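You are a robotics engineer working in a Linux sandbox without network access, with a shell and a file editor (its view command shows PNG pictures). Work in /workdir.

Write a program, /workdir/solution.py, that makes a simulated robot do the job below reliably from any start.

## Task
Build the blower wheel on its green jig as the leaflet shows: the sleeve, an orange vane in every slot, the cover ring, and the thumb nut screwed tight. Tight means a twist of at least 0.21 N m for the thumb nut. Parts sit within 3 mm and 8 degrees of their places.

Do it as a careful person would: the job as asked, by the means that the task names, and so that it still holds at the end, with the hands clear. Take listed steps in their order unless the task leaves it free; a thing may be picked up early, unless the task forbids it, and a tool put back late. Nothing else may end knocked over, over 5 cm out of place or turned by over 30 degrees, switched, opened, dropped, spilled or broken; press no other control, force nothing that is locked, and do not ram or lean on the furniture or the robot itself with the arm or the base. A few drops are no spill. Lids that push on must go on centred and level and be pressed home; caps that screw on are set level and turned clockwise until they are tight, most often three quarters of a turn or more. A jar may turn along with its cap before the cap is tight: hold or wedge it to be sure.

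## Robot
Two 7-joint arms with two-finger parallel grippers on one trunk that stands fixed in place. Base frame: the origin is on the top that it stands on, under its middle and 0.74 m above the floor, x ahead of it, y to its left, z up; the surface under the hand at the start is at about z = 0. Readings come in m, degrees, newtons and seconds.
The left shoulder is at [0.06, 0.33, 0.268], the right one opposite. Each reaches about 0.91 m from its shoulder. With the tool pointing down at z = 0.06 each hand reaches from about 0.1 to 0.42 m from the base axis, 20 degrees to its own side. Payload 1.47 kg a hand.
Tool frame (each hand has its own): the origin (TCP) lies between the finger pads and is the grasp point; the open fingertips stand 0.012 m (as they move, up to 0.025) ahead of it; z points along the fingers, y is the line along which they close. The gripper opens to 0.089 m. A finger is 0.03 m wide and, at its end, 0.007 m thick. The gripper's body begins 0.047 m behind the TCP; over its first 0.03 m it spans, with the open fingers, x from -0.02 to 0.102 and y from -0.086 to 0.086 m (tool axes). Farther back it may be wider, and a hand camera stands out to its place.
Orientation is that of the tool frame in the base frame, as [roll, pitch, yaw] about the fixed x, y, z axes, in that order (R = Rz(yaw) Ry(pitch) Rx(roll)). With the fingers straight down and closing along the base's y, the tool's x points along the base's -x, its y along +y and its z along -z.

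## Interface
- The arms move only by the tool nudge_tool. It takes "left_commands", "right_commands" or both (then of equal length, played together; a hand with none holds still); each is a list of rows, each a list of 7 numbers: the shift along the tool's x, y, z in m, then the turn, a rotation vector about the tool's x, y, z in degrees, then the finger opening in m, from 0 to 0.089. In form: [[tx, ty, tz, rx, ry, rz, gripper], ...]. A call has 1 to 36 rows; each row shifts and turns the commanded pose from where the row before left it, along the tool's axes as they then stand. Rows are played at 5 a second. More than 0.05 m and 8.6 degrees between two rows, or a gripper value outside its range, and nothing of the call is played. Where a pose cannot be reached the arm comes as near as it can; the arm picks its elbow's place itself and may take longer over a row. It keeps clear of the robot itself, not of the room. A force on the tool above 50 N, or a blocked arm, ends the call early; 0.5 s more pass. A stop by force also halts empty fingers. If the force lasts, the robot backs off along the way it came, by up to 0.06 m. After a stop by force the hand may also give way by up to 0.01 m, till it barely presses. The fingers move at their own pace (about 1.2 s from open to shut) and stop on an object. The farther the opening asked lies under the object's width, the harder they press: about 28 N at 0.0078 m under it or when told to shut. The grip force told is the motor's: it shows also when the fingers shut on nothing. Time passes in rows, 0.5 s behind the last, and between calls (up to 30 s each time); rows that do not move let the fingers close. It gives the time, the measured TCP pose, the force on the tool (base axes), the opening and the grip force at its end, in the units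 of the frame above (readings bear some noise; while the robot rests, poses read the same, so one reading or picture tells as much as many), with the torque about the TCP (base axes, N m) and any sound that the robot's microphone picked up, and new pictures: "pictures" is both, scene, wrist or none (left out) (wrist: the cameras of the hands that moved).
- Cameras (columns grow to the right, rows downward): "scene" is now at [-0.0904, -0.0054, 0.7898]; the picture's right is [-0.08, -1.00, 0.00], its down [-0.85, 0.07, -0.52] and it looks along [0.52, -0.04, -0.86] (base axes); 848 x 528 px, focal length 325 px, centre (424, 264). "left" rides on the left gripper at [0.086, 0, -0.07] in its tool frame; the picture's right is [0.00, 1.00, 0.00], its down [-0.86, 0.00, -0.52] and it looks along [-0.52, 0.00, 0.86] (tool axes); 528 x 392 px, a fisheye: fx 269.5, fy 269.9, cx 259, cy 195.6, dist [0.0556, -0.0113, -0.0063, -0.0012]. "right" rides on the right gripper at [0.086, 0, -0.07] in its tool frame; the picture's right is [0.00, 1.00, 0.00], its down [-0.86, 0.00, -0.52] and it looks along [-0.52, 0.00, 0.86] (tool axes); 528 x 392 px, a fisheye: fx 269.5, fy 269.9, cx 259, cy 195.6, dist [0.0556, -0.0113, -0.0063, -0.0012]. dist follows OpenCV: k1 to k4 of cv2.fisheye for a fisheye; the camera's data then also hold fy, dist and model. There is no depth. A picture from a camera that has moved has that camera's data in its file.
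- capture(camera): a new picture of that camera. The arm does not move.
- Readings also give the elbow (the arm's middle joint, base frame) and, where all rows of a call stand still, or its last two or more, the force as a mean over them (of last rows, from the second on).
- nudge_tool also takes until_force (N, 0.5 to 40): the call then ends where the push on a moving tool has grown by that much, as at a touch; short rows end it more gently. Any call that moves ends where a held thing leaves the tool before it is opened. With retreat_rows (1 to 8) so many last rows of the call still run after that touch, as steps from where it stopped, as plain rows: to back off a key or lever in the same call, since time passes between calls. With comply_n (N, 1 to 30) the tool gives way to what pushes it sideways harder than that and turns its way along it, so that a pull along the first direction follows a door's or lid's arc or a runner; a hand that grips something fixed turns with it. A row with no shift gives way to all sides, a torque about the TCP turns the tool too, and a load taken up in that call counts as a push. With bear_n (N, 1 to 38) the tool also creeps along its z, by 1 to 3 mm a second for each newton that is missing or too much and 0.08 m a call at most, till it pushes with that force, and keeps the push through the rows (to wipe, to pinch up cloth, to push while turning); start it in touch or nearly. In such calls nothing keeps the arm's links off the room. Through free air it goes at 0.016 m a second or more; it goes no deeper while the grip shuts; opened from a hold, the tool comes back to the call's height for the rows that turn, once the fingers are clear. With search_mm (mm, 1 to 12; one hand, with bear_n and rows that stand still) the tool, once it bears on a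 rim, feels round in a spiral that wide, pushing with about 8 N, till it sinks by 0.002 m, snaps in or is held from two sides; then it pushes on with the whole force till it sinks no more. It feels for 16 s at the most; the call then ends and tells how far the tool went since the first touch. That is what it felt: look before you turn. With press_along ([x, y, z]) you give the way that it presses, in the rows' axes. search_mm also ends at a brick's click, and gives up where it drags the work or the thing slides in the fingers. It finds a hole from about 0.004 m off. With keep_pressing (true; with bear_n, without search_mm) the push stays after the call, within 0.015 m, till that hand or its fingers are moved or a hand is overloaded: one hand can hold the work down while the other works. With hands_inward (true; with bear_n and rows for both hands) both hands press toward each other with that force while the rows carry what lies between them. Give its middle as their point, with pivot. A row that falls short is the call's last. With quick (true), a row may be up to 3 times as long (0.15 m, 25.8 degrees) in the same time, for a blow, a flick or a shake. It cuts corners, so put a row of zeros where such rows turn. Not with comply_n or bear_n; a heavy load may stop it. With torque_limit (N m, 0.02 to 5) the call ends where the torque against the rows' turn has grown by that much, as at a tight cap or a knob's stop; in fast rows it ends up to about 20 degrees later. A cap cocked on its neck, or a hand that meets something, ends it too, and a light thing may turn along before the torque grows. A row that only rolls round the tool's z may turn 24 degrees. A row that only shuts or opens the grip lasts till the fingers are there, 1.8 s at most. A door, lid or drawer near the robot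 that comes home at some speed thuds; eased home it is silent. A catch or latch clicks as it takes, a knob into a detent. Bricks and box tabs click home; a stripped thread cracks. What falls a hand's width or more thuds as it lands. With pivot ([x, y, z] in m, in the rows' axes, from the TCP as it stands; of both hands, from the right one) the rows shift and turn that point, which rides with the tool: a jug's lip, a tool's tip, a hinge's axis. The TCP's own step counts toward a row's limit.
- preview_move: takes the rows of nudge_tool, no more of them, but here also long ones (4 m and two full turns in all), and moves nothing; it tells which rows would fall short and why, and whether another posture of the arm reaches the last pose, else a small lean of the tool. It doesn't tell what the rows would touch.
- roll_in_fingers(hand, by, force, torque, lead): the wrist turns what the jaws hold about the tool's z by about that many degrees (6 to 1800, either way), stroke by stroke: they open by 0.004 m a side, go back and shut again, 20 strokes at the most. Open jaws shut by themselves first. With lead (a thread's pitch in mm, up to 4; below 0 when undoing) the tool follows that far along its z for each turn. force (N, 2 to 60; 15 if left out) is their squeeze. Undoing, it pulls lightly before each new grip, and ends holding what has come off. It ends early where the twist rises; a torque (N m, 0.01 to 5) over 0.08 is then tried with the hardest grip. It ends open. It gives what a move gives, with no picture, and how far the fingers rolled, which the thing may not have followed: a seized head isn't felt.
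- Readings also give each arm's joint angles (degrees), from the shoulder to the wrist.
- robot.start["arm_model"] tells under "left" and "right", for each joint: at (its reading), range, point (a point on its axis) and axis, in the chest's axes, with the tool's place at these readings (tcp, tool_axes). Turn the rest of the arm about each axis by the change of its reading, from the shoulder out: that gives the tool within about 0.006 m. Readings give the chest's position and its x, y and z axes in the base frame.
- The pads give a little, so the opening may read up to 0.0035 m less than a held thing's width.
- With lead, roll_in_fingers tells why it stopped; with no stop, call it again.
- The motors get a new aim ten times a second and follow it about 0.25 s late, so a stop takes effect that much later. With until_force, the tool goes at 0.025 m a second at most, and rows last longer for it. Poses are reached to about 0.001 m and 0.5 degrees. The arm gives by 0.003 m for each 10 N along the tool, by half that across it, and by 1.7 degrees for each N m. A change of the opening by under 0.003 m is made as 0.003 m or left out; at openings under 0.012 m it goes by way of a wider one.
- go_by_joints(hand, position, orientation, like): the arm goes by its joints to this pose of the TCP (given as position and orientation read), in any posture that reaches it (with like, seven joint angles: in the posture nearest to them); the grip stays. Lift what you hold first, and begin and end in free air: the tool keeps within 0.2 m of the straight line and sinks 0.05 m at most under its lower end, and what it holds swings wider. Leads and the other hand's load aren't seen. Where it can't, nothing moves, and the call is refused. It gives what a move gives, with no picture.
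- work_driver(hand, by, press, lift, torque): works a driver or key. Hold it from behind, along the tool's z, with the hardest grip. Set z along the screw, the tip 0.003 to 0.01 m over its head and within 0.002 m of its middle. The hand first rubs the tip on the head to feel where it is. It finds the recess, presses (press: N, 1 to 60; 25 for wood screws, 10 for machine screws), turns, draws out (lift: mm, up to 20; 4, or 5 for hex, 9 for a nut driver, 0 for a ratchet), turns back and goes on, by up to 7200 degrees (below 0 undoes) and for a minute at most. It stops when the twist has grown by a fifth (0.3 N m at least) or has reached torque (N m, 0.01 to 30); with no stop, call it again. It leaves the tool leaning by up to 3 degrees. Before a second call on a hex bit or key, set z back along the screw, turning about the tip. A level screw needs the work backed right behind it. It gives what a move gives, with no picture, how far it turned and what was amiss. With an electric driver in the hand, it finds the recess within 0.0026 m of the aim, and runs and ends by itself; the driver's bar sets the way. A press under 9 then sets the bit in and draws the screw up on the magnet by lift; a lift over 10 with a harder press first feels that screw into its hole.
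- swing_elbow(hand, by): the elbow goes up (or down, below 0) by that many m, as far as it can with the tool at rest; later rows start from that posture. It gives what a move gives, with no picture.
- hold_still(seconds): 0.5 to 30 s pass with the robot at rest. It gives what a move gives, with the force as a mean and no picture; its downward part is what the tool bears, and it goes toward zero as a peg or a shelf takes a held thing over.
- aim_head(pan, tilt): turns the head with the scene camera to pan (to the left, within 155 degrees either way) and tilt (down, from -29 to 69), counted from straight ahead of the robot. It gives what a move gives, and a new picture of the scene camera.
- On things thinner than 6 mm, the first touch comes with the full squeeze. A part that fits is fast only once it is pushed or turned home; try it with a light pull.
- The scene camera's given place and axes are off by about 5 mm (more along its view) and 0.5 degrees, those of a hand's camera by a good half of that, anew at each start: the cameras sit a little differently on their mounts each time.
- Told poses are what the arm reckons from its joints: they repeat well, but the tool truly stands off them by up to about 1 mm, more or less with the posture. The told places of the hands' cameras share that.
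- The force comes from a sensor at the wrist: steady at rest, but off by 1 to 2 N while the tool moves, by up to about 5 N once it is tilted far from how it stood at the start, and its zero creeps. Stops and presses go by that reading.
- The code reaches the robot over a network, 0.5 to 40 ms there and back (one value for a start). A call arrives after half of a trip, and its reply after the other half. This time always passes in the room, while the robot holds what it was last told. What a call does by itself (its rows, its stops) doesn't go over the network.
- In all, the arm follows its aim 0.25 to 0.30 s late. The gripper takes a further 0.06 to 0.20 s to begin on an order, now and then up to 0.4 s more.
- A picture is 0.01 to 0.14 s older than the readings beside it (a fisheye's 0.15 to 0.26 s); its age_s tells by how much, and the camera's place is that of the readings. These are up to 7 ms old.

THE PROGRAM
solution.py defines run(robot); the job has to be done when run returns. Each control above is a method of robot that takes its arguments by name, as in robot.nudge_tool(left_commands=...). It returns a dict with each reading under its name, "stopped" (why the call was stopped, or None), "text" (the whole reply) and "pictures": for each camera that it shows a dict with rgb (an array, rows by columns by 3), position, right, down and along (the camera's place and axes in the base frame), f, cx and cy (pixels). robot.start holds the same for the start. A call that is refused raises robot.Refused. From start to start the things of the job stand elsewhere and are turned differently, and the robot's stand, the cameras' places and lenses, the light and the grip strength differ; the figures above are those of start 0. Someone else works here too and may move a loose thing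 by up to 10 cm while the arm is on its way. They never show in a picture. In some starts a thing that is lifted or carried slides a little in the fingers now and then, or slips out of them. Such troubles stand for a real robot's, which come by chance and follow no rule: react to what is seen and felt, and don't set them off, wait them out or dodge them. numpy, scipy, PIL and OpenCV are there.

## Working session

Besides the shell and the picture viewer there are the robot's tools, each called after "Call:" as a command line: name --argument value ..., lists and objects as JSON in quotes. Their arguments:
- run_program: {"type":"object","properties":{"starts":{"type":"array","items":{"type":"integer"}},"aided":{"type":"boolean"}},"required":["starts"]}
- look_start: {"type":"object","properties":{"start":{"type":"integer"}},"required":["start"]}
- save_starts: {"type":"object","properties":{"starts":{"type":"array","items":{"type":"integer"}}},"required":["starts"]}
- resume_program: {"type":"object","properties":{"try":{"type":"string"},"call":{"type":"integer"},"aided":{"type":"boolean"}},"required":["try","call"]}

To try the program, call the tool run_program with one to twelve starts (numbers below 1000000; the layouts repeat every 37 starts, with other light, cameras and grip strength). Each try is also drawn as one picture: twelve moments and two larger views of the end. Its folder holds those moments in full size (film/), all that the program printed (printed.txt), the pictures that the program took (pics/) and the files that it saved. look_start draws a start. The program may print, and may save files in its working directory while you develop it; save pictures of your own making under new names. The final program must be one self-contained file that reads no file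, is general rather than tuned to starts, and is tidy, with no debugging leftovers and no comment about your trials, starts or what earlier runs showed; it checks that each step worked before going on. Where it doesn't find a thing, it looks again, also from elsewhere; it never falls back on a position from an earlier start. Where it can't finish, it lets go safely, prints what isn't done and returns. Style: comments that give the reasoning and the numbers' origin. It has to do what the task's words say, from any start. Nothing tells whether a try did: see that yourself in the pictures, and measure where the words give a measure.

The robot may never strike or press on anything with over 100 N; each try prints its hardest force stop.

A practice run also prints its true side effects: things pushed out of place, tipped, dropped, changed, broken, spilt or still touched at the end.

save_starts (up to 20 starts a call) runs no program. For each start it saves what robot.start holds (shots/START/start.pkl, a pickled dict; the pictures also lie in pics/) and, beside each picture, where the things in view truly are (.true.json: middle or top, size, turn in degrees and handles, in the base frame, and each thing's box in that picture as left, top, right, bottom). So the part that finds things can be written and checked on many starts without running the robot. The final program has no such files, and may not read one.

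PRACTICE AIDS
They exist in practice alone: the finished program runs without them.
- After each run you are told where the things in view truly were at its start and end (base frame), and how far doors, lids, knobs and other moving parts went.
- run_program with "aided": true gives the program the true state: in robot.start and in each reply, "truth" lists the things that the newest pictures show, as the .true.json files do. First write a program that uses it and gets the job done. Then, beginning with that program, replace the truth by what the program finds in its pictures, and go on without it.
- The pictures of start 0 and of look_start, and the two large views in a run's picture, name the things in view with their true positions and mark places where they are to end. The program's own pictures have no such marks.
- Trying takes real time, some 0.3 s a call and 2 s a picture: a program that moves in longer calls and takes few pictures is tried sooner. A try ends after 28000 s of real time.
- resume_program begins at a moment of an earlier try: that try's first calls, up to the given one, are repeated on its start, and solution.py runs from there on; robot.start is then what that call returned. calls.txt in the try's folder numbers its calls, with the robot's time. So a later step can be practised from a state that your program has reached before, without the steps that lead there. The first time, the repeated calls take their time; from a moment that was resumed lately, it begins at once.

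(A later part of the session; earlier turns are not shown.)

```bash
cd /workdir; sed -n 420,926p dev/p3_job.py
```

```text
    def bare_spot(self):
        """The place beside the jig that is farthest from everything else, the robot above all."""
        def room(spot):
            return min(leaflet_gap(spot, self.leaflet) - 0.03, apart(spot, SHOULDER) - 0.2, np.linalg.norm(spot) - 0.2,
                       *(apart(spot, middle) - radius for middle, radius, _ in self.posts()))

        return max((at_height(self.disc, 0) + r * heading(a) for r in (0.13, 0.15, 0.17, 0.19) for a in range(0, 360, 10)), key=room)

    def stand_aside(self, part, held, lean=0.0):
        """Stand the held part on the bare table; held is the middle of its top in the tool frame."""
        top = at_height(self.bare_spot(), part.height)
        poses = [Pose(top, unwound(top, yaw), lean) for yaw in range(0, 360, 15)]
        poses = [pose.moved(-pose.axes @ held) for pose in poses if abs(pose.winding) < 140]
        self.put_down(max(poses, key=lambda pose: min(self.clearance(pose, 0.045), 0.03) - 1e-5 * abs(pose.winding)))
        self.loose[part] = top

    def free_nut(self):
        """A nut between the shoulder and the jig can be hemmed in once the vanes stand: move it first."""
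        self.locate(NUT)
        self.wheel_top = RING.seat + RING_PLATE
        hemmed_in = self.plan_pick(NUT, least=0.006) is None
        self.wheel_top = POCKET_TOP
        if hemmed_in:
            log('NOTE nut hemmed in')  # dev
            self.stand_aside(NUT, *self.pick(NUT)[:2])

    def mount_part(self, part):
        """Put the part on the spindle."""
        hand = self.hand
        if part not in self.mounted:
            self.locate(part)
        if part in self.mounted:
            return
        held, lean, spoke = self.pick(part)
        outward = bearing(self.disc - SHOULDER)
        # The leaflet shows one of the ring's spokes pointing ahead.
        yaw = outward + (wrap(-spoke - outward, 120) if part is RING else 0)
        seat = Pose(at_height(self.disc, part.seat + part.height), yaw, lean)
        seat = seat.moved(-seat.axes @ (held * [1, 0, 1]))
        # The nut stops on its thread, some 7.5 mm short of its seat.
        slack = 0.010 if part is NUT else 0.003
        for search in (3, 5):
            self.travel(seat.moved((SPINDLE_TOP + 0.018 - part.seat) * UP), rest=3)
            view = self.look('over')
            expected = hand.felt_place + hand.felt_axes @ held
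            top, *fit = measure_top(view, part, expected, 0.016)
            # A part slides straight down, so it is where the line of sight meets that line.
            slid = expected[2] - meeting([(view.origin, top - view.origin), (expected, UP)], expected)[2]
            log('   shift', part.name, mm((top - expected) @ hand.felt_axes), fit, hand.opening, 'slid', mm(slid))  # dev
            slid = slid if slid > 0.0025 and max(fit) > 0.4 else 0.0
            if self.sink(seat.moved(slid * UP), 4, slack, search) < slack + 0.002:
                self.release(0.012)
                self.mounted.append(part)
                return
        raise Trouble(f"the {part.name} does not go down the spindle")

    def over_spindle(self, opening):
        """Go to where the fingertips stand 23 mm over the spindle."""
        hand, goal = self.hand, Pose(at_height(self.disc, 0.145), bearing(self.disc - SHOULDER))
        if apart(hand.place, self.disc) > 0.03:
            self.travel(goal)
        hand.go(hand.pose.at(0.145))
        hand.go(*arc(hand.pose, goal), opening=opening, rest=4)

    def grip_on_spindle(self, part, top):
        """Shut the fingers round the spindle just below this height; tells whether they hold the part."""
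        hand = self.hand
        self.over_spindle(2 * part.radius + 0.016)
        hand.lower(hand.pose.at(top - 0.009 + TIP))
        hand.grip(0.0)
        return abs(hand.opening - 2 * part.radius) < 0.004

    def set_ring(self):
        if self.lost_at is not None:
            # A ring that fell may have knocked vanes out.
            self.locate(RING)
            if RING not in self.mounted:
                self.set_vanes()
        self.mount_part(RING)

    def align_ring(self):
        """The ring may have turned in the fingers, or as they let go."""
        hand = self.hand
        for _ in range(3):
            self.over_spindle(0.06)
            off = spoke_angle(self.look('spokes'), at_height(self.disc, RING.seat + RING_PLATE))
            log('NOTE spokes', round(off, 1), TRUE(self, 'ring'))  # dev
            if abs(off) < 2:
                return
            if not self.grip_on_spindle(RING, RING.seat + RING.height):
                raise Trouble("the cover ring's hub cannot be gripped")
            # Lifted a little, it does not drag the vanes along.
            pose = hand.pose
            turned = replace(pose, yaw=pose.yaw - off)
            hand.go(pose.moved(0.002 * UP), turned.moved(0.002 * UP), turned, step=0.001)
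            self.release(0.012)
        raise Trouble("the cover ring's spokes do not stay as the leaflet shows them")

    def feel_top(self):
        """Height of what is topmost on the spindle, felt with the shut fingertips."""
        self.over_spindle(0.0)
        lowest = SPINDLE_TOP - 0.004
        top = lowest + self.hand.lower(self.hand.pose.at(lowest + TIP), 3, step=0.001)
        log('NOTE top', mm(top))  # dev
        return top

    def screw_on_nut(self):
        """The nut's height tells where to grip it, and in the end that the whole stack is seated."""
        hand = self.hand
        self.mount_part(NUT)
        tight, twist = False, 0.32  # half as much again as the job's 0.21 N m
        for _ in range(10):
            top = self.feel_top()
            home = top < NUT.seat + NUT.height + 0.001
            if tight and home:
                return
            if not self.grip_on_spindle(NUT, top):
                self.mounted.remove(NUT)
                raise Trouble("the thumb nut is not on the spindle")
            # A nut that is tight while it stands high has jammed on its way, and is backed off first.
            way = {"by": -360, "lead": -1.25} if tight else {"by": 1800, "lead": 1.25}  # the thread is M8 x 1.25
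            reply = self.robot.roll_in_fingers(hand="right", force=25, torque=twist, **way)
            hand.settle(reply)
            hand.asked = hand.opening
            log('NOTE rolled', reply['stopped'], reply.get('fingers rolled'), twist)  # dev
            tight = not tight and "torque asked for" in (reply["stopped"] or "")
            if home:
                twist = max(twist - 0.035, 0.22)  # if that did not stop it, the fingers slip before they get there
        raise Trouble("the thumb nut does not come tight")

    # ---- things that have fallen

    def reach_round(self, boxes, views, turnover):
        """Lower the open fingers round a fallen thing; returns the pinch that fitted in, or None."""
        hand = self.hand
        relief = self.relief(boxes[0].middle, views)
        # Its shaded lower edge hardly shows, so it tends to be seen above what it rests on.
        rise = np.clip(relief.sunk(np.r_[boxes[0].face(1, 1), boxes[0].face(1, -1)]), -0.002, 0.0)
        boxes = [replace(box, middle=box.middle + rise * UP) for box in boxes]
        barred = []
        for pinch in plan_pinches(boxes, turnover, relief, self.failed_pinches)[:200]:
            if len(barred) > 4:
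                break
            pose, inward = pinch.pose, pinch.inward
            hover = pose.moved(-0.02 * inward)
            if (any(np.allclose(pose.axes, other.axes, atol=0.1) and apart(pose.place, other.place) < 0.005 for other in barred)
                    or leaflet_gap(pose.place + hand_outline(pinch.opening) @ pose.axes.T, self.leaflet).min() < 0.005
                    or not self.can_visit(hover, pose, self.roomy(hover))):
                continue
            try:
                self.travel(hover, pinch.opening, rest=2)
            except Trouble:  # the arm would come too near the robot's own body, for one
                barred.append(pose)
                log('NOTE barred on the way')  # dev
                continue
            # Going 1.5 mm too far makes up for the picture's error, where nothing stops the fingers.
            hand.follow([pose.moved((0.0015 + tip_lag(pinch.opening)) * inward)], step=0.001, until_force=3)
            short = (pose.place - hand.felt_place) @ inward + tip_lag(pinch.opening)
            log('NOTE pinch', 'ready' * bool(pinch.ready), 'ax', pinch.axis, 'lean %.0f roll %.0f' % (pose.lean, pose.roll), 'op', mm(pinch.opening), 'short', mm(short), 'rise', mm(rise))  # dev
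            faces = np.array([pinch.box.face(pinch.axis, side) for side in (1, -1)])
            if pad_contact(faces, pose.moved((0.001 - short) * inward)) > 2:
                return pinch
            hand.go(hover)
            barred.append(pose)
        log('NOTE no pinch')  # dev
        return None

    def lift_pinched(self, pinch):
        """Shut the fingers and lift; returns the thing's box in the tool frame."""
        hand, box = self.hand, pinch.box
        hand.grip(0.0)
        if abs(hand.opening - 2 * box.half[pinch.axis]) > 0.003:
            raise Trouble("the fingers did not get hold of it")
        self.carrying = True
        held = Box((box.middle - hand.felt_place) @ hand.felt_axes * [1, 0, 1], hand.felt_axes.T @ box.axes, box.half)
        hand.go(hand.pose.moved(0.015 * UP), step=0.004)
        return held

    def lay_flat(self, held):
        """Lay what is held on the bare table, crosswise to the arm so that either end can be taken; returns the place."""
        spot, pose = self.bare_spot(), self.hand.pose
        # Its broad side is turned as far down as the wrist allows; from there it topples onto that side.
        pose = max((Pose(spot, pose.yaw, lean, roll) for lean in range(-24, 25, 6) for roll in range(-24, 25, 6)),
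                   key=lambda p: abs(p.axes[2] @ held.axes[:, 1]) - 1e-4 * (abs(p.lean) + abs(p.roll)))
        yaw = pose.yaw + bearing(spot - SHOULDER) + 90 - bearing(pose.axes @ held.axes[:, 2])
        poses = [replace(pose, yaw=unwound(spot, yaw + turn)) for turn in (0, 180, 45, 135, 225, 315)]
        low = abs(pose.axes @ held.axes)[2] @ held.half
        poses = [p.moved(low * UP - p.axes @ held.middle) for p in poses]
        poses = [p.at(max(p.place[2], -(hand_outline(self.hand.opening) @ p.axes[2]).min())) for p in poses]
        self.put_down(max(poses, key=lambda p: min(self.clearance(p, self.hand.opening + 0.012), 0.01) + p.in_reach))
        return spot

    def pass_to_left(self, held, lean, turn):
        """The left hand takes the free end from the side and turns it; returns the thing's middle after that."""
        hand, left = self.hand, self.left
        # Both arms reach this place over the bench, with the free end pointing ahead.
        self.travel(Pose(np.array([min(0.305, self.leaflet[0][0] - 0.1), -0.06, 0.235]), 180.0, lean), rest=2)
        middle = hand.felt_place + hand.felt_axes @ held.middle
        # The two hands' fingers pass each other at 4 mm, and the left tips go 10 mm past the middle.
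        edge = (hand.felt_place + hand.felt_axes @ [-0.015, 0, 0.003])[0]
        vise = Pose(np.array([edge + 0.004 + 0.015, middle[1] + TIP - 0.010, middle[2]]), 0.0, 0.0, -90.0)
        self.move_left(LEFT_ENTRY, vise.moved([0, 0.05, 0]), opening=2 * held.half[1] + 0.014)
        if left.follow([vise], step=0.004, until_force=4):
            raise Trouble("the left hand cannot get round the fallen thing")
        left.grip(0.0)
        log('NOTE vise', left.opening, left.force)  # dev
        if left.opening < held.half[1]:
            raise Trouble("the left fingers shut on nothing")
        carried = (middle - left.felt_place) @ left.felt_axes * [1, 0, 1]
        self.release(0.016)
        hand.go(hand.pose.moved(0.06 * UP))
        self.move_left(replace(vise, lean=turn))
        left.follow([], rest=2)
        return left.felt_place + left.felt_axes @ carried

    def withdraw_left(self):
        """The left hand lets go and goes back to its side."""
        left = self.left
        if apart(left.place, LEFT_REST.place) > 0.02:
            left.grip(min(left.opening + 0.014, WIDE))
            left.go(left.pose.moved(0.06 * left.axes[:, 2] * -1))
            self.move_left(replace(left.pose, lean=0.0), LEFT_ENTRY, LEFT_REST)

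    def clear_round(self, place):
        """Put the two vanes of the wheel that stand nearest to this place back in the rack; tells whether there were any."""
        near = sorted((apart(slot_pose(self.disc, self.turn, k)[0], place), k) for k in self.filled)
        near = [k for distance, k in near[:2] if distance < 0.07 and RING not in self.mounted]
        for k in near:
            self.rack_vane(k, place)
        return bool(near)

    def turn_up(self, spots, measure, turnover):
        """Find a fallen thing at one of these spots and have the left hand turn it; returns its middle there, or None.

        Where it lies askew or hemmed in, it is first taken anyhow and laid on the bare table.
        """
        for _ in range(12):
            if not spots:
                break
            views = self.look_round(spots[0])
            boxes = measure(views, spots.pop(0))
            if not boxes:
                continue
            pinch = self.reach_round(boxes, views, turnover)
            if pinch is None:
                if not self.clear_round(boxes[0].middle):
                    break
                spots[:] = [boxes[0].middle]
                continue
            try:
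                held = self.lift_pinched(pinch)
            except Trouble:
                log('NOTE pinch failed', self.hand.opening)  # dev
                self.failed_pinches.append((pinch.axis, pinch.lean))
                self.hand.grip(pinch.opening)
                self.carrying, spots[:] = False, [pinch.box.middle]
                continue
            if pinch.ready:
                return self.pass_to_left(held, pinch.lean, turnover.turn)
            spots[:] = [self.lay_flat(held)]
        return None

    def take_from_left(self, part, middle):
        """Take the upright part from the left hand; returns the middle of its top in the tool frame."""
        hand = self.hand
        top = middle + part.height / 2 * UP
        # The left hand has the sleeve's lower end, but the nut's near side.
        grasp = Pose(top + [0.011, 0, TIP - 0.009], 0.0) if part is NUT else Pose(top + [0, 0, TIP - 0.013], -90.0)
        self.travel(grasp.moved(0.025 * UP), 2 * part.radius + 0.014)
        hand.lower(grasp, step=0.004)
        hand.grip(0.0)
        log('NOTE regrip', hand.opening, hand.force)  # dev
        if abs(hand.opening - 2 * part.radius) > 0.004:
            raise Trouble(f"the {part.name} is not where the left hand should have it")
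        self.carrying = True
        self.withdraw_left()
        return (top - hand.felt_place) @ hand.felt_axes * [1, 0, 1]

    def level_ring(self, spots):
        """Find the ring at one of these spots or on the wheel; if it lies on something, stand it on the bare table."""
        seated = at_height(self.disc, RING.seat + RING.height)
        for spot in [*spots, seated] + ([] if self.lost_at is None else [self.lost_at]):
            fit = fit_fallen_ring(self.look_round(spot), spot)
            log('TRUE', TRUE(self, 'ring'))  # dev
            if fit is not None:
                break
        else:
            return
        top, axes = fit
        if np.linalg.norm(top - seated) < 0.003:
            self.mounted.append(RING)
            return
        self.loose[RING] = top
        if top[2] > RING.height + 0.002:
            # Over its own plate the fingers have room, even where that dips into the wheel's outline.
            held, lean, _ = self.pick(RING, -0.03, axes)
            self.hand.go(self.hand.pose.moved(0.04 * UP), step=0.004)
            self.stand_aside(RING, held, lean)

    def raise_vane(self):
        """Get a fallen vane upright in the left hand; returns the middle of its foot there, or None."""
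        def measure(views, near):
            log('TRUE', TRUE(self, 'vane'))  # dev
            return fit_stray_vane(views, self.vanes(), near)

        spots = spot_stray_vane(self.survey(), self.vanes(), self.on_bench)
        spots.sort(key=lambda spot: apart(spot, self.rack if self.lost_at is None else self.lost_at))
        log('NOTE spots', [mm(s[:2]).round().tolist() for s in spots])  # dev
        middle = self.turn_up(spots, measure, VANE_TURNOVER)
        return None if middle is None else middle - VANE_HEIGHT / 2 * UP

    # ---- vanes

    def plan_vane(self, k, feet, yaws):
        """Which of the vanes to take for slot k, with the poses for taking it and for setting it."""
        middle, direction = slot_pose(self.disc, self.turn, k)
        options = []
        for (index, foot), lean, a, b in product(enumerate(feet), (0, 8, 14, 20, 26), yaws, (direction, direction + 180)):
            poses = [Pose(p, unwound(p, yaw), lean) for p, yaw in ((foot, a), (middle, b))]
            poses = [p.moved((VANE_HEIGHT - VANE_HOLD) * UP - TIP * p.axes[:, 2]) for p in poses]
            if all(p.in_reach for p in poses):
                cost = lean / 10 + sum(abs(p.winding) for p in poses) / 200 + 8 * apart(foot, SHOULDER)
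                options.append((cost, index, *poses))
        for _, index, grasp, seat in sorted(options, key=lambda option: option[0])[:40]:
            if self.can_visit(grasp, seat):
                return index, grasp, seat
        raise Trouble("no vane can be brought to its slot")

    def take_vane(self, k):
        """Take a vane for slot k; returns the middle of its foot in the tool frame and the pose for setting it."""
        hand = self.hand
        # A fallen vane comes first, as it may be in the way; one that is hemmed in waits till the rack is empty.
        missing, rack_empty = len(self.racked) + len(self.filled) < SLOTS, not self.racked
        foot = self.raise_vane() if missing and (self.lost_at is not None or rack_empty) else None
        if foot is not None:
            _, grasp, seat = self.plan_vane(k, [foot], [-90.0])
        elif not rack_empty:
            index, grasp, seat = self.plan_vane(k, self.racked, [self.rack[2], self.rack[2] + 180])
            foot = self.racked.pop(index)
        else:
            raise Trouble("a fallen vane cannot be found or reached")
        self.travel(grasp.moved(0.025 * UP), 0.024)
        hand.lower(grasp, step=0.004)
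        hand.grip(0.0)
        if hand.opening < VANE_THICK / 2:
            raise Trouble("the fingers shut on nothing")
        self.carrying = True
        held = (foot - hand.felt_place) @ hand.felt_axes * [1, 0, 1]
        if foot[2] < 0.1: DROP['armed'] = DROP['plan'].get('vane', 0) > 0 and not missing and DROP['rng'].random() < 0.45; DROP['plan']['vane'] = DROP['plan'].get('vane', 0) - DROP['armed']  # dev
        self.withdraw_left()
        hand.go(grasp.moved(0.012 * UP), step=0.004)
        return held, seat

    def set_vane(self, k):
        hand = self.hand
        held, seat = self.take_vane(k)
        corner = held + VANE_WIDTH / 2 * heading(seat.yaw) @ seat.axes
        slid = 0.0
        for search in (1, 2, 3, 3):
            # From this height the slot's near half shows in front of the vane.
            self.travel(seat.moved((0.028 + slid) * UP), rest=3)
            view = self.look('vover')
            shift = vane_corner(view, hand.felt_place + hand.felt_axes @ corner, hand.felt_axes)
            if shift is None:
                raise Trouble("the vane is not in the fingers")
            # The corner's height is seen only to within 2.5 mm, so less than that is not a slide.
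            slid = shift[1] if shift[1] > 0.0025 else 0.0
            centre, turn, _, share = fit_disc([view], self.disc, self.turn, self.mount, [k])
            middle, direction = slot_pose(centre, turn, k)
            aim = Pose(middle, seat.yaw + wrap(direction - seat.yaw, 180), seat.lean)
            aim = aim.moved(slid * UP - aim.axes @ (held + [0, shift[0], 0]))
            log('   corner', shift, mm(held), 'slot', mm((aim.place - seat.place) @ aim.axes), 'turn', round(turn, 2), mm(centre - self.disc), round(share, 2), len(slot_marks(view, centre, turn, [k])))  # dev
            hand.go(aim.moved((0.014 if slid else 0.010) * UP), step=0.005)
            log('   VANE', k, 'lean', seat.lean)  # dev
            left = self.sink(aim, 10, 0.002, search)
            hand.follow([], rest=2)
            sunk = vane_corner(self.look('vseat'), hand.felt_place + hand.felt_axes @ corner, hand.felt_axes)
            log('   sunk', sunk, mm((hand.felt_place - aim.place) @ aim.axes))  # dev
            # In the slot its foot is hidden; beside the pocket it would go just as deep, but show.
            if left < 0.004 and sunk is not None and sunk[1] - shift[1] < -0.003:
                self.release(0.0105)
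                self.filled.append(k)
                self.wheel_top = RING.seat + RING_PLATE
                self.lost_at = None
                hand.go(hand.pose.moved(0.03 * UP), step=0.01)
                return
            hand.go(hand.pose.moved(0.012 * UP), step=0.004)
        raise Trouble("a vane does not go into its slot")

    def rack_vane(self, k, away):
        """Put the vane from slot k back in the rack, far from this place."""
        hand = self.hand
        log('NOTE clearing', k)  # dev
        feet = [foot for foot in rack_feet(self.rack) if not self.is_racked(foot)]
        feet = sorted(feet, key=lambda foot: apart(foot, away))[-2:]
        index, pocket, slot = self.plan_vane(k, feet, [self.rack[2], self.rack[2] + 180])
        self.travel(slot.moved(0.025 * UP), 0.014)
        hand.lower(slot, step=0.004)
        hand.grip(0.0)
        self.filled.remove(k)
        if hand.opening < VANE_THICK / 2:
            raise Trouble("the fingers shut on nothing")
        self.carrying = True
        hand.go(slot.moved(0.012 * UP), step=0.004)
        self.travel(pocket.moved(0.014 * UP), rest=2)
        if self.sink(pocket, 6, 0.002, 3) > 0.004:
            raise Trouble("a vane does not go back into the rack")
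        self.release(0.0105)
        self.racked.append(feet[index])

    def is_racked(self, foot):
        return any(apart(foot, other) < 0.001 for other in self.racked)

    def count_vanes(self, place, seats, known):
        """Which of these seats (foot, direction) round this place hold a vane; known tells which did before."""
        views = self.look_round(place)
        shares = np.array([[vane_shows(view, *seat) for view in views] for seat in seats])
        log('   count', np.round(shares, 1).tolist())  # dev
        # A vane seen edge on hardly shows, and one that lies across an empty seat looks much like one in it.
        return np.nanmean(shares, axis=1) > np.where(known, 0.34, 0.88)

    def count_wheel(self):
        seats = [slot_pose(self.disc, self.turn, k) for k in range(SLOTS)]
        self.filled = list(np.flatnonzero(self.count_vanes(self.disc, seats, np.isin(range(SLOTS), self.filled))))

    def set_vanes(self):
        if self.lost_at is not None:
            feet = rack_feet(self.rack)
            known = [self.is_racked(foot) for foot in feet]
            self.racked = list(feet[self.count_vanes(self.rack, [(foot, self.rack[2]) for foot in feet], known)])
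            self.count_wheel()
            log('NOTE racked', len(self.racked), 'filled', len(self.filled))  # dev
        while len(self.filled) < SLOTS:
            # Beginning with the slot on the rack's side.
            self.set_vane(next(k for k in np.roll(range(SLOTS), 3) if k not in self.filled))
        self.count_wheel()
        if len(self.filled) < SLOTS:
            raise Trouble("a slot is empty")

    # ---- when something goes wrong

    def let_go(self):
        """Put down what is still held, and get both hands clear."""
        hand = self.hand
        if self.carrying or self.lost_at is None:
            self.lost_at = hand.place
        if self.carrying and hand.opening > VANE_THICK / 2:
            self.withdraw_left()
            self.lost_at = spot = self.bare_spot()
            self.put_down(Pose(at_height(spot, TIP + 0.018), bearing(spot - SHOULDER), hand.pose.lean))
        else:
            self.release(0.008)
            hand.go(lifted(hand.pose))
            self.withdraw_left()

    def attempt(self, action, *args):
        """Returns what went wrong, or None."""
        try:
            action(*args)
        except (Trouble, self.robot.Refused, ValueError) as trouble:  # the last comes from a fit on a spoiled picture
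            print(f"Trouble: {trouble}.")
            log('TROUBLE', trouble)  # dev
            if isinstance(trouble, ValueError): import traceback; log('CRASH', traceback.format_exc()[-400:].replace('\n', '|'))  # dev
            return trouble
        return None

    def repeat(self, step, *args):
        """Try a step till it works, or fails eight times without getting further; returns what went wrong then."""
        self.lost_at, failures, furthest = None, 0, 0
        while failures < 8:
            trouble = self.attempt(step, *args)
            if not trouble:
                break
            for _ in range(3):
                if not self.attempt(self.let_go):
                    break
            failures = 1 if len(self.filled) > furthest else failures + 1
            furthest = max(furthest, len(self.filled))
        return trouble


def TRUE(b, name):  # dev
    return [(mm(t['centre']).tolist(), t['yaw'], t['tilt']) for t in (LAST[0] or []) if name in t['name'] and (t['tilt'] > 4 or name != 'vane')]  # dev
def run(robot):
    robot = Counted(robot)  # dev
    DROP['rng'] = np.random.default_rng(int(robot.start['pictures']['scene']['rgb'].sum())); DROP['plan'] = dict(PLAN)  # dev
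    builder = Builder(robot)
    steps = [("clearing the bench", builder.make_room),
             ("finding the kit", builder.find_kit),
             ("setting the sleeve", builder.mount_part, SLEEVE),
             ("keeping the nut in reach", builder.free_nut),
             ("setting the vanes", builder.set_vanes),
             ("setting the cover ring", builder.set_ring),
             ("turning its spokes as shown", builder.align_ring),
             ("screwing the thumb nut tight", builder.screw_on_nut)]
    for index, (_, *step) in enumerate(steps):
        trouble = builder.repeat(*step)
        if trouble:
            print(f"Given up because {trouble}. Not done: {', '.join(name for name, *_ in steps[index:])}.")
            break
    else:
        print("The wheel is built and the thumb nut is tight.")
        log('NOTE DONE')  # dev
    builder.hand.follow([builder.hand.pose.at(max(builder.hand.place[2], 0.2))])
    builder.look('end')  # dev
PLAN = {}  # dev
```

```bash
cd /workdir; cat dev/p2_motion.py
```

```text
# ------------------------------------------------------------------ moving

SHOULDER = np.array([0.06, -0.33, 0.0])  # the right arm's foot
WIDE = 0.089  # the gripper's full opening
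TIP = 0.025  # fingertips ahead of the TCP at openings up to 0.04
TRAVEL = 0.165  # TCP height at which a held vane or ring clears the spindle
# The elbow folds no further once the wrist is this near the shoulder's axis, so nearer
# places are reached by leaning the wrist outward. WRIST is its distance from the TCP.
FOLD, WRIST = 0.18, 0.265


DROP = dict(armed=False, plan={}, rng=None)  # dev
class Trouble(Exception):
    """A step did not work out."""


@dataclass(frozen=True)
class Pose:
    """A TCP place, the direction in which the camera lies from it, and the wrist's lean that way and sideways.

    The yaw is not wrapped, so that it also tells how far the last joint is wound.
    """
    place: np.ndarray
    yaw: float
    lean: float = 0.0
    roll: float = 0.0

    @property
    def axes(self):
        return Rotation.from_euler("xyz", [180 + self.roll, self.lean, self.yaw], degrees=True).as_matrix()

    @property
    def winding(self):
        """About the last joint's angle, which ends at 175 degrees either way."""
        return bearing(self.place - SHOULDER) - self.yaw

    @property
    def in_reach(self):
        wrist = self.place - WRIST * self.axes[:, 2]
        return apart(wrist, SHOULDER) > FOLD and abs(self.winding) < 155

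    def at(self, z):
        return replace(self, place=at_height(self.place, z))

    def moved(self, shift):
        return replace(self, place=self.place + shift)


def posed(place, axes, about):
    """The pose with these tool axes whose yaw is nearest to the one given."""
    roll, lean, yaw = Rotation.from_matrix(axes).as_euler("xyz", degrees=True)
    return Pose(place, about + wrap(yaw - about), lean, wrap(roll - 180))


def unwound(place, yaw):
    """The same direction, given so that the last joint is wound least."""
    return bearing(place - SHOULDER) + wrap(yaw - bearing(place - SHOULDER))


def arc(start, goal, stride=1, shoulder=SHOULDER):
    """Poses on the way from start to goal that swing round the shoulder, not past it."""
    a, b = (np.array([apart(pose.place, shoulder), bearing(pose.place - shoulder), pose.place[2], pose.yaw, pose.lean, pose.roll])
            for pose in (start, goal))
    count = int(max(abs(b - a) / [0.04, 2.3 / max(a[0], b[0]), 0.04, 7.5, 7.5, 7.5]) / stride) + 1
    return [Pose(shoulder + r * heading(angle) + z * UP, *angles) for r, angle, z, *angles in np.linspace(a, b, count + 1)[1:]]


class Hand:
    """One arm. Rows are steps from the commanded pose, so that pose is kept track of here."""

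    def __init__(self, robot, side):
        self.robot, self.side = robot, side
        self.mirror = 1 if side == "right" else -1  # the left arm and its joints are a mirror image
        self.shoulder = SHOULDER * [1, self.mirror, 1]
        self.settle(robot.start)
        self.asked = min(self.opening, WIDE)

    def take(self, reply):
        def reading(name):
            return np.array(reply[f"{self.side}_{name}"], float)

        self.felt_place = reading("position")
        self.felt_axes = Rotation.from_euler("xyz", reading("orientation"), degrees=True).as_matrix()
        self.force, self.opening = reading("wrist_force"), float(reading("opening"))
        self.last_joint = float(reading("joint angles")[6])
        self.reply, self.torque = reply, reading("ft_torque")  # dev

    def settle(self, reply):
        """After a call that did not end on its last row, go on from where the hand is."""
        self.take(reply)
        self.place, self.axes = self.felt_place, self.felt_axes
        self.pose = posed(self.place, self.axes, bearing(self.place - self.shoulder) - self.mirror * self.last_joint)

    def rows(self, poses, opening, step, turn_step=8.4):
        """Rows through the poses, and the track after each of them."""
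        rows, ends, place, axes = [], [], self.place, self.axes
        for pose in poses:
            turn = Rotation.from_matrix(axes.T @ pose.axes).as_rotvec()
            count = int(max(np.linalg.norm(pose.place - place) / step, np.degrees(np.linalg.norm(turn)) / turn_step)) + 1
            shift = (pose.place - place) / count
            for _ in range(count):
                rows.append([float(v) for v in (*(shift @ axes), *np.degrees(turn / count), opening)])
                place, axes = place + shift, axes @ Rotation.from_rotvec(turn / count).as_matrix()
                ends.append((place, axes, pose))
        return rows, ends

    def reaches(self, poses):
        rows, _ = self.rows(poses, self.asked, step=1.0, turn_step=90)
        text = self.robot.preview_move(**{self.side + "_commands": rows[:36]})["text"]
        self.text = text  # dev
        if "fall short" in text: log('   preview:', len(rows), text[:200].replace('\n', ' '))  # dev
        return "fall short" not in text

    def follow(self, poses, opening=None, rest=0, step=0.045, **options):
        """Go through the poses; returns why the hand stopped on the way, or None."""
        self.asked = self.asked if opening is None else opening
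        rows, ends = self.rows(poses, self.asked, step)
        rows += [[0.0] * 6 + [self.asked]] * rest
        ends += [(self.place, self.axes, self.pose) if not ends else ends[-1]] * rest
        if DROP['armed'] and len(rows) > 8:  # dev
            DROP['armed'] = False; k = int(DROP['rng'].integers(0, min(len(rows), 36) - 4))  # dev
            rows = [r[:6] + [self.opening + 0.012 if i >= k else r[6]] for i, r in enumerate(rows[:k + 3])]  # dev
            self.settle(self.robot.nudge_tool(right_commands=rows)); self.asked = rows[-1][6]; DROP['b'].carrying = False; DROP['b'].lost_at = self.place; log('NOTE dev drop', k, mm(self.place))  # dev
            raise Trouble('dev')  # dev
        for first in range(0, len(rows), 36):
            reply = self.robot.nudge_tool(**{self.side + "_commands": rows[first:first + 36]}, **options)
            self.take(reply)
            self.place, self.axes, self.pose = ends[:first + 36][-1]
            miss = self.felt_place - self.place
            askew = Rotation.from_matrix(self.axes.T @ self.felt_axes).as_rotvec()
            if np.linalg.norm(askew) > 0.03 and not reply['stopped'] or (np.linalg.norm(miss) > 0.02 and not reply['stopped']): log('NOTE askew', np.degrees(askew).round(1), reply['text'][:260].replace('\n', ' '))  # dev
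            log(f"  {CALLS[0]} t={reply['time_s']:.0f} p={mm(self.felt_place)} y={self.pose.yaw:.0f} l={self.pose.lean:.0f} e={mm(miss).round(1)} F={self.force} T={self.torque} op={self.opening} q7={reply[self.side + '_joint angles'][6]}", (reply['stopped'] or '')[:150])  # dev
            free = np.linalg.norm(self.force) < 2.5  # a loaded arm gives, but its commanded pose stays
            short = np.linalg.norm(miss) > (0.006 if free else 0.02) or np.degrees(np.linalg.norm(askew)) > 6
            if reply["stopped"] or "bear_n" in options or short:
                self.settle(reply)
                if "left the tool" in (reply["stopped"] or ""):
                    raise Trouble("it slipped out of the fingers")
                return reply["stopped"] or (None if "bear_n" in options else "the arm fell short")
            # Each move ends some 0.3 mm off by chance, so a reading corrects the track only in part.
            if free:
                self.place = self.place + 0.35 * miss
                self.axes = self.axes @ Rotation.from_rotvec(0.35 * askew).as_matrix()
        return None

    def go(self, *poses, **options):
        """A move through free air, where any stop is a trouble."""
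        stop = self.follow(poses, **options)
        if stop:
            raise Trouble(f"a move was cut short ({stop})")

    def lower(self, pose, force=4.0, step=0.002):
        """Feel the way to the pose; returns how far above it the hand met something."""
        stop = self.follow([pose], step=step, until_force=force)
        return max(self.felt_place[2] - pose.place[2], 0.0) if stop else 0.0

    def grip(self, opening):
        self.follow([], opening, rest=2)
```

```bash
cd /workdir; sed -n 1,360p dev/p1_vision.py
```

```text
"""Build the blower wheel on its jig: sleeve, twelve vanes, cover ring, thumb nut.

The right arm does the work and its hand camera does the measuring. The camera's mount is
first calibrated on the wheel's disc. Every part is looked at just before it is gripped,
looked at again in the fingers, and lowered by feel; its seat is checked by depth and by eye.
Lengths are in m, angles in degrees, places in the base frame (the table is z = 0).
"""
from dataclasses import dataclass, replace
from itertools import product

import cv2
import numpy as np
from scipy.optimize import least_squares, minimize
from scipy.spatial.transform import Rotation
import pickle, time  # dev
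np.set_printoptions(suppress=True, linewidth=200, precision=4)  # dev
LOG = open('log.txt', 'w', buffering=1)  # dev
def log(*a): print(*a, file=LOG)  # dev
def mm(v): return np.round(np.asarray(v, float) * 1000, 2)  # dev
CALLS = [0]; LAST = [None]  # dev
class Counted:  # dev
    def __init__(s, r): s._r = r  # dev
    def __getattr__(s, n):  # dev
        a = getattr(s._r, n)  # dev
        if n in ('start', 'Refused'): return a  # dev
        def f(**k): CALLS[0] += 1; return a(**k)  # dev
        return f  # dev
def save(reply, b, tag):  # dev
    log(f'  {CALLS[0]} look', tag); LAST[0] = reply.get('truth')  # dev
    d = dict(tag=tag, place=b.hand.felt_place, axes=b.hand.felt_axes, mount=b.mount, disc=b.disc, turn=b.turn, rack=b.rack, leaflet=b.leaflet, racked=list(b.racked), filled=list(b.filled), loose={k.name: v for k, v in b.loose.items()}, truth=reply.get('truth'))  # dev
    p = dict(reply['pictures']['right']); d['png'] = cv2.imencode('.png', p.pop('rgb'))[1]; d['pic'] = p  # dev
    pickle.dump(d, open(f'm{CALLS[0]:03d}.pkl', 'wb'))  # dev

# The kit's sizes, measured in hand camera pictures and by touch.
DISC_RADIUS, DISC_TOP = 0.075, 0.025
SPINDLE_TOP = 0.097
SLOTS, SLOT_RADIUS, SLOT_SLANT = 12, 0.058, 35.0  # slant: against the disc's radius
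POCKET_TOP = 0.032  # each slot is a raised pocket with a 1.2 mm chamfer all round
VANE_WIDTH, VANE_THICK, VANE_HEIGHT = 0.026, 0.002, 0.042
VANE_HOLD = 0.0145  # how far the fingertips reach down past a vane's top
RACK_FLOOR, RACK_TOP = 0.006, 0.014
RACK_PITCH = 0.056, 0.038  # three pockets along the vanes' width, four across
RACK_PLATE = 0.156, 0.139
POCKET = 0.031, 0.007  # outside length and width, in the rack and on the disc
LEAFLET_WIDTH, LEAFLET_HEIGHT, LEAFLET_RUN, LEAFLET_DEPTH = 0.42, 0.265, 0.134, 0.193


@dataclass(frozen=True)
class Part:
    """A part with a bore that goes onto the spindle."""
    name: str
    radius: float  # of the round top that the fingers take
    height: float
    seat: float  # height of its foot in the finished wheel
    hold: float  # how far the fingertips reach down past its top


SLEEVE = Part("sleeve", 0.009, 0.042, DISC_TOP, 0.020)
RING = Part("cover ring", 0.011, 0.017, DISC_TOP + 0.042, 0.012)
NUT = Part("thumb nut", 0.0145, 0.014, DISC_TOP + 0.042 + 0.017, 0.011)
BORE = 0.0043  # radius; the spindle's is 0.004
RING_INNER, RING_OUTER, RING_PLATE = 0.050, 0.075, 0.003

# The part of the table where the kit can lie: x from, x to, y from, y to.
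BENCH = (-0.02, 0.58, -0.62, 0.28)
UP = np.array([0.0, 0.0, 1.0])


def heading(angle):
    """Level unit vectors at these angles from the base's x."""
    a = np.radians(angle)
    return np.stack([np.cos(a), np.sin(a), np.zeros_like(a)], -1)


def bearing(v):
    return float(np.degrees(np.arctan2(v[1], v[0])))


def wrap(angle, period=360.0):
    return (angle + period / 2) % period - period / 2


def at_height(p, z):
    return np.array([p[0], p[1], z], float)


def apart(a, b):
    return float(np.hypot(a[0] - b[0], a[1] - b[1]))


@dataclass(frozen=True)
class Box:
    """A thing's middle, its axes as columns and its half sizes along them."""
    middle: np.ndarray
    axes: np.ndarray
    half: np.ndarray

    def miss(self, origin, rays):
        """By how much rays of sight pass the box's outline; below 0 they go through it."""
        normals = np.cross(rays[:, None], self.axes.T)
        normals /= np.linalg.norm(normals, axis=-1, keepdims=True) + 1e-9
        return (abs(normals @ (self.middle - origin)) - abs(normals @ self.axes) @ self.half).max(1)

    def face(self, axis, side):
        """Points spread over one face, 0.5 mm apart."""
        steps = [[side * half] if k == axis else np.arange(0.00025 - half, half, 0.0005) for k, half in enumerate(self.half)]
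        return self.middle + np.stack(np.meshgrid(*steps), -1).reshape(-1, 3) @ self.axes.T


def standing(foot, direction, size=(VANE_WIDTH, VANE_THICK, VANE_HEIGHT)):
    axes = np.column_stack([heading(direction), heading(direction + 90), UP])
    return Box(foot + size[2] / 2 * UP, axes, np.array(size) / 2)


def lying(middle, direction, size=(VANE_WIDTH, VANE_THICK, VANE_HEIGHT)):
    """A box whose third axis lies level in this direction."""
    return Box(middle, np.column_stack([heading(direction + 90), UP, heading(direction)]), np.array(size) / 2)


# ------------------------------------------------------------------ seeing

class View:
    """One picture with its camera's geometry and the colour maps made from it."""

    def __init__(self, picture, mount=None):
        self.told_origin = np.array(picture["position"], float)
        axes = np.column_stack([picture["right"], picture["down"], picture["along"]])
        self.told_axes = Rotation.from_matrix(axes).as_matrix()
        self.focal = np.array([picture["f"], picture.get("fy", picture["f"])])
        self.centre = np.array([picture["cx"], picture["cy"]])
        self.dist = picture["dist"] if picture.get("model") == "fisheye" else None
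        self.set_mount(np.zeros(6) if mount is None else mount)

        # Most of any picture is grey (table, walls, robot), which tells the colour cast.
        rgb = np.asarray(picture["rgb"], np.float32)
        flat = rgb[::4, ::4].reshape(-1, 3)
        grey = flat[(np.ptp(flat, axis=1) < 0.25 * flat[:, 1]) & (flat[:, 1] > 50)]
        if len(grey):
            rgb = rgb / np.median(grey / grey[:, 1:2], axis=0)
        r, g, b = np.moveaxis(rgb, -1, 0)
        self.light = (r + g) / 2  # the parts are warm, the table is bluish
        self.warmth, self.redness = r - b, r - g
        self.tint = np.clip((r - g) / (r + 15), 0.05, 0.4)  # as redness, but shadows hardly change it
        # The steel sleeve is grey; this map dims the beige disc and ring to about the table's level.
        self.steel = self.light * np.float32(np.interp((r - b) / (self.light + 15), (0.06, 0.13), (1.0, 0.45)))
        # Typical colours: vane (140, 65, 25), nut (160, 120, 30), jig (45, 100, 60).
        self.orange = np.float32((r - g > 0.34 * r) & (r - b > 0.58 * r) & (g - b > 0.1 * r) & (r > 35))
        self.yellow = np.float32((r - g < 0.36 * r) & (g - b > 0.32 * r) & (r > g) & (r > 40))
        self.green = np.float32((g - r > 0.25 * g) & (g - b > 0.2 * g) & (g > 25))

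    def set_mount(self, mount):
        """Correct the told pose by a shift and a rotation vector in the camera's own axes."""
        self.origin = self.told_origin + self.told_axes @ mount[:3]
        self.axes = self.told_axes @ Rotation.from_rotvec(mount[3:]).as_matrix()

    def _stretch(self, angle):
        return np.polyval([*self.dist[::-1], 1.0], angle ** 2)

    def pixels(self, points):
        q = (np.asarray(points, float) - self.origin) @ self.axes
        if self.dist is None:
            return q[..., :2] / np.maximum(q[..., 2:], 1e-6) * self.focal + self.centre
        off = np.hypot(q[..., 0], q[..., 1]) + 1e-12
        angle = np.minimum(np.arctan2(off, q[..., 2]), 1.35)  # the lens model ends there
        return q[..., :2] * (angle * self._stretch(angle) / off)[..., None] * self.focal + self.centre

    def rays(self, pixels):
        m = (np.asarray(pixels, float) - self.centre) / self.focal
        if self.dist is None:
            return np.concatenate([m, np.ones_like(m[..., :1])], -1) @ self.axes.T
        off = np.hypot(m[..., 0], m[..., 1]) + 1e-12
        angle = off
        for _ in range(10):
            angle = off / self._stretch(angle)
        q = np.concatenate([m * (np.sin(angle) / off)[..., None], np.cos(angle)[..., None]], -1)
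        return q @ self.axes.T

    def on_plane(self, pixels, point, normal=UP):
        rays = self.rays(pixels)
        return self.origin + rays * (((point - self.origin) @ normal) / (rays @ normal))[..., None]

    def sample(self, image, points, outside=0.0):
        """Values of one of the colour maps where these points show."""
        uv = self.pixels(points).astype(np.float32)
        grid = uv.reshape(-1, uv.shape[-2], 2)
        values = cv2.remap(image, grid[..., 0], grid[..., 1], cv2.INTER_LINEAR, borderValue=outside)
        return values.reshape(uv.shape[:-1])


def level_grid(area, z, step):
    x, y = np.meshgrid(np.arange(area[0], area[1], step), np.arange(area[2], area[3], step), indexing="ij")
    return np.stack([x, y, np.full_like(x, z)], -1)


def square(p, half):
    return p[0] - half, p[0] + half, p[1] - half, p[1] + half


def shifted(image, step, radius, count=12):
    """Copies of a top view, each read this far off in one of several directions."""
    size = image.shape[::-1]
    return np.array([cv2.warpAffine(image, np.float32([[1, 0, -dy], [0, 1, -dx]]), size)
                     for dx, dy, _ in heading(np.arange(count) * 360 / count) * radius / step])


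def peaks(score, grid, least, spacing, most=6):
    score, found = score.copy(), []
    while len(found) < most and score.max() > least:
        i = np.unravel_index(score.argmax(), score.shape)
        found.append((float(score[i]), grid[i]))
        score[np.linalg.norm(grid - grid[i], axis=-1) < spacing] = -np.inf
    return found


def spot_jig(view):
    """The jig's middle to about a centimetre: a green collar round something that is not."""
    step = 0.003
    grid = level_grid(BENCH, 0.012, step)
    green = view.sample(view.green, grid)
    collar = shifted(cv2.dilate(green, np.ones((3, 3))), step, 0.079, 36).mean(0)
    score = collar - shifted(green, step, 0.05).mean(0)
    found = peaks(cv2.GaussianBlur(score, (0, 0), 1), grid, 0.3, 0.1, 1)
    return found[0][1] if found else None


def spot_part(view, part, area=BENCH):
    """Places where the part may stand, best first: rings brighter than their inside and outside."""
    if part is RING:
        z, step, radii, least = RING_PLATE, 0.003, (0.040, 0.062, 0.084), 0.25
    elif part is NUT:
        z, step, radii, least = part.height, 0.0015, (0.0, 0.0095, 0.024), 0.4
    else:
        z, step, radii, least = part.height, 0.001, (0.001, 0.0066, 0.0125), 0.06
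    grid = level_grid(area, z, step)
    light = np.log(view.sample(view.light, grid, 255.0) + 15)
    image = view.sample(view.yellow, grid) if part is NUT else light
    inner, band, outer = (shifted(image, step, r) for r in radii)
    if part is NUT:
        # A nut printed on the leaflet has paper round it, which is brighter than the nut.
        paper = np.median(shifted(light, step, radii[2]) - shifted(light, step, radii[1]), axis=0) > 0.35
        score = cv2.GaussianBlur(band.mean(0) - outer.mean(0), (0, 0), 1) - paper
    else:
        # Spokes, glints and neighbours may spoil a few directions, the ring's more than the sleeve's.
        score = np.sort(np.minimum(band - inner, band - outer), axis=0)[4 if part is RING else 1]
    return [(s, at_height(p, part.height)) for s, p in peaks(score, grid, least, 2 * radii[1])]


def edge_offsets(profiles, offsets, blur=2.5):
    """Where each row of values falls most steeply, and by how much it falls there."""
    smooth = cv2.GaussianBlur(np.float32(profiles), (0, 1), blur)
    fall = -np.gradient(smooth, axis=1)
    best = np.clip(np.nan_to_num(fall[:, 2:-2]).argmax(1) + 2, 2, len(offsets) - 3)
    rows = np.arange(len(fall))
    a, b, c = (fall[rows, best + k] for k in (-1, 0, 1))
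    fine = np.clip(0.5 * (a - c) / np.minimum(a - 2 * b + c, -1e-6), -1, 1)
    return offsets[best] + fine * (offsets[1] - offsets[0]), b * blur * 2.5


def circle_edge(view, image, centre, radius, reach, sign=1, axes=np.eye(3), count=60):
    """Points on a circle's edge where the image falls (sign 1) or rises (-1) outward."""
    spokes = heading(np.arange(count) * 360 / count) @ axes.T
    offsets = np.linspace(-reach, reach, 41)
    profiles = view.sample(image, centre + spokes[:, None] * (radius + offsets)[:, None], np.nan)
    found, fall = edge_offsets(sign * profiles, offsets)
    good = np.isfinite(profiles).all(1) & (fall > 0.3 * np.percentile(np.nan_to_num(fall), 75)) & (fall > 2)
    return (centre + spokes * (radius + found)[:, None])[good]


def fit_circles(view, centre, circles, axes=np.eye(3)):
    """Fit circles (image, height over centre, radius, sign) that share one axis.

    Returns the middle and, for each circle, the share of it that lies where it should.
    """
    centre, shares = np.array(centre, float), []
    for reach, slack in ((0.0025, 0.0006), (0.002, 0.0003), (0.0015, 0.0002)):
        edges = [(circle_edge(view, image, centre + axes[:, 2] * dz, radius, reach, sign, axes) - centre) @ axes
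                 for image, dz, radius, sign in circles]
        if sum(map(len, edges)) < 20:
            return centre, [0.0] * len(circles)

        def misses(shift):
            return [np.linalg.norm(e[:, :2] - shift, axis=1) - c[2] for e, c in zip(edges, circles)]

        shift = least_squares(lambda s: np.concatenate(misses(s)) / slack, [0.0, 0.0],
                              loss="cauchy", x_scale=0.001).x
        shares = [float((abs(m) < 0.0006).sum() / 60) for m in misses(shift)]
        centre = centre + axes[:, :2] @ shift
    return centre, shares


def bore_score(view, grid, step):
    """How much each place looks like a bore: darker than nearly all that is round it."""
    light = np.log(view.sample(view.light, grid, 255.0) + 15)
    return np.sort(shifted(light, step, 0.0064), axis=0)[1] - shifted(light, step, 0.0022).mean(0)


def measure_top(view, part, guess, within=0.010, axes=np.eye(3)):
    """The middle of the part's top face near the guess, and how well its bore and its outline fit.

    The dark bore shows against any background; the outline does not.
    """
    step = 0.0005
    grid = guess + level_grid(square((0, 0), within + 0.008), 0.0, step) @ axes.T
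    score = bore_score(view, grid, step)
    score[np.linalg.norm(grid - guess, axis=-1) > within] = 0
    if score.max() < 0.15:
        return guess, 0.0, 0.0
    outline = view.warmth if part is NUT else view.light
    centre, shares = fit_circles(view, grid.reshape(-1, 3)[score.argmax()],
                                 [(view.light, 0, BORE, -1), (outline, 0, part.radius, 1)], axes)
    return centre, *shares


def spoke_angle(view, centre):
    """Direction of one of the ring's three spokes; centre is the middle of its plate."""
    angles = np.arange(0.0, 360.0)
    points = centre + heading(angles)[:, None] * np.linspace(0.028, 0.045, 8)[:, None]
    light = view.sample(view.light, points).mean(1)
    folded = np.median(light.reshape(3, 120), axis=0)
    return bearing((np.maximum(folded - np.percentile(folded, 80), 0) @ heading(3 * angles[:120]))) / 3


def slot_pose(centre, turn, k):
    """Middle of slot k's floor and the direction of its length."""
    angle = turn + 360 / SLOTS * k
    return at_height(centre, DISC_TOP) + SLOT_RADIUS * heading(angle), angle + SLOT_SLANT


def slot_profiles(view, centre, turn, k, along, across):
    middle, direction = slot_pose(centre, turn, k)
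    # The dark mouth of a slot lies under its chamfer.
    points = (at_height(middle, POCKET_TOP - 0.001) + heading(direction) * along[:, None, None]
              + heading(direction + 90) * across[:, None])
    return points, view.sample(view.light, points, np.nan)


def disc_turn(view, centre):
    """How the ring of slots is turned, to about half a degree: where it lies darkest."""
    turns = np.arange(-15, 15, 0.5)
    along, across = np.linspace(-0.011, 0.011, 8), np.array([-0.0023, 0.0, 0.0023])
    darkness = [np.nanmean([slot_profiles(view, centre, t, k, along, across)[1] @ [1, -2, 1] for k in range(SLOTS)])
                for t in turns]
    return float(turns[np.argmax(darkness)])


def slot_marks(view, centre, turn, slots):
    """(slot, pixel) pairs on the dark middle lines of those slots that show well."""
    marks = []
    across = np.linspace(-0.005, 0.005, 101)
    offsets = across[25:-25]
    kernel = np.where(abs(offsets) < 0.0012, -1.0, 0.0) + np.where(abs(abs(offsets) - 0.0018) < 0.0006, 1.0, 0.0)
    for k in slots:
        middle, direction = slot_pose(centre, turn, k)
        sight = view.origin - middle
        if abs(sight @ heading(direction + 90)) > 0.5 * sight[2]:
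            continue  # seen too much from the side, where a lit wall shifts the dark line
        for half in (-0.007, 0.007):
            points, light = slot_profiles(view, centre, turn, k, half + np.linspace(-0.004, 0.004, 9), across)
            profile = light.mean(0)
            if not np.isfinite(profile).all() or view.sample(view.tint, points).mean(0).max() > 0.22:
```

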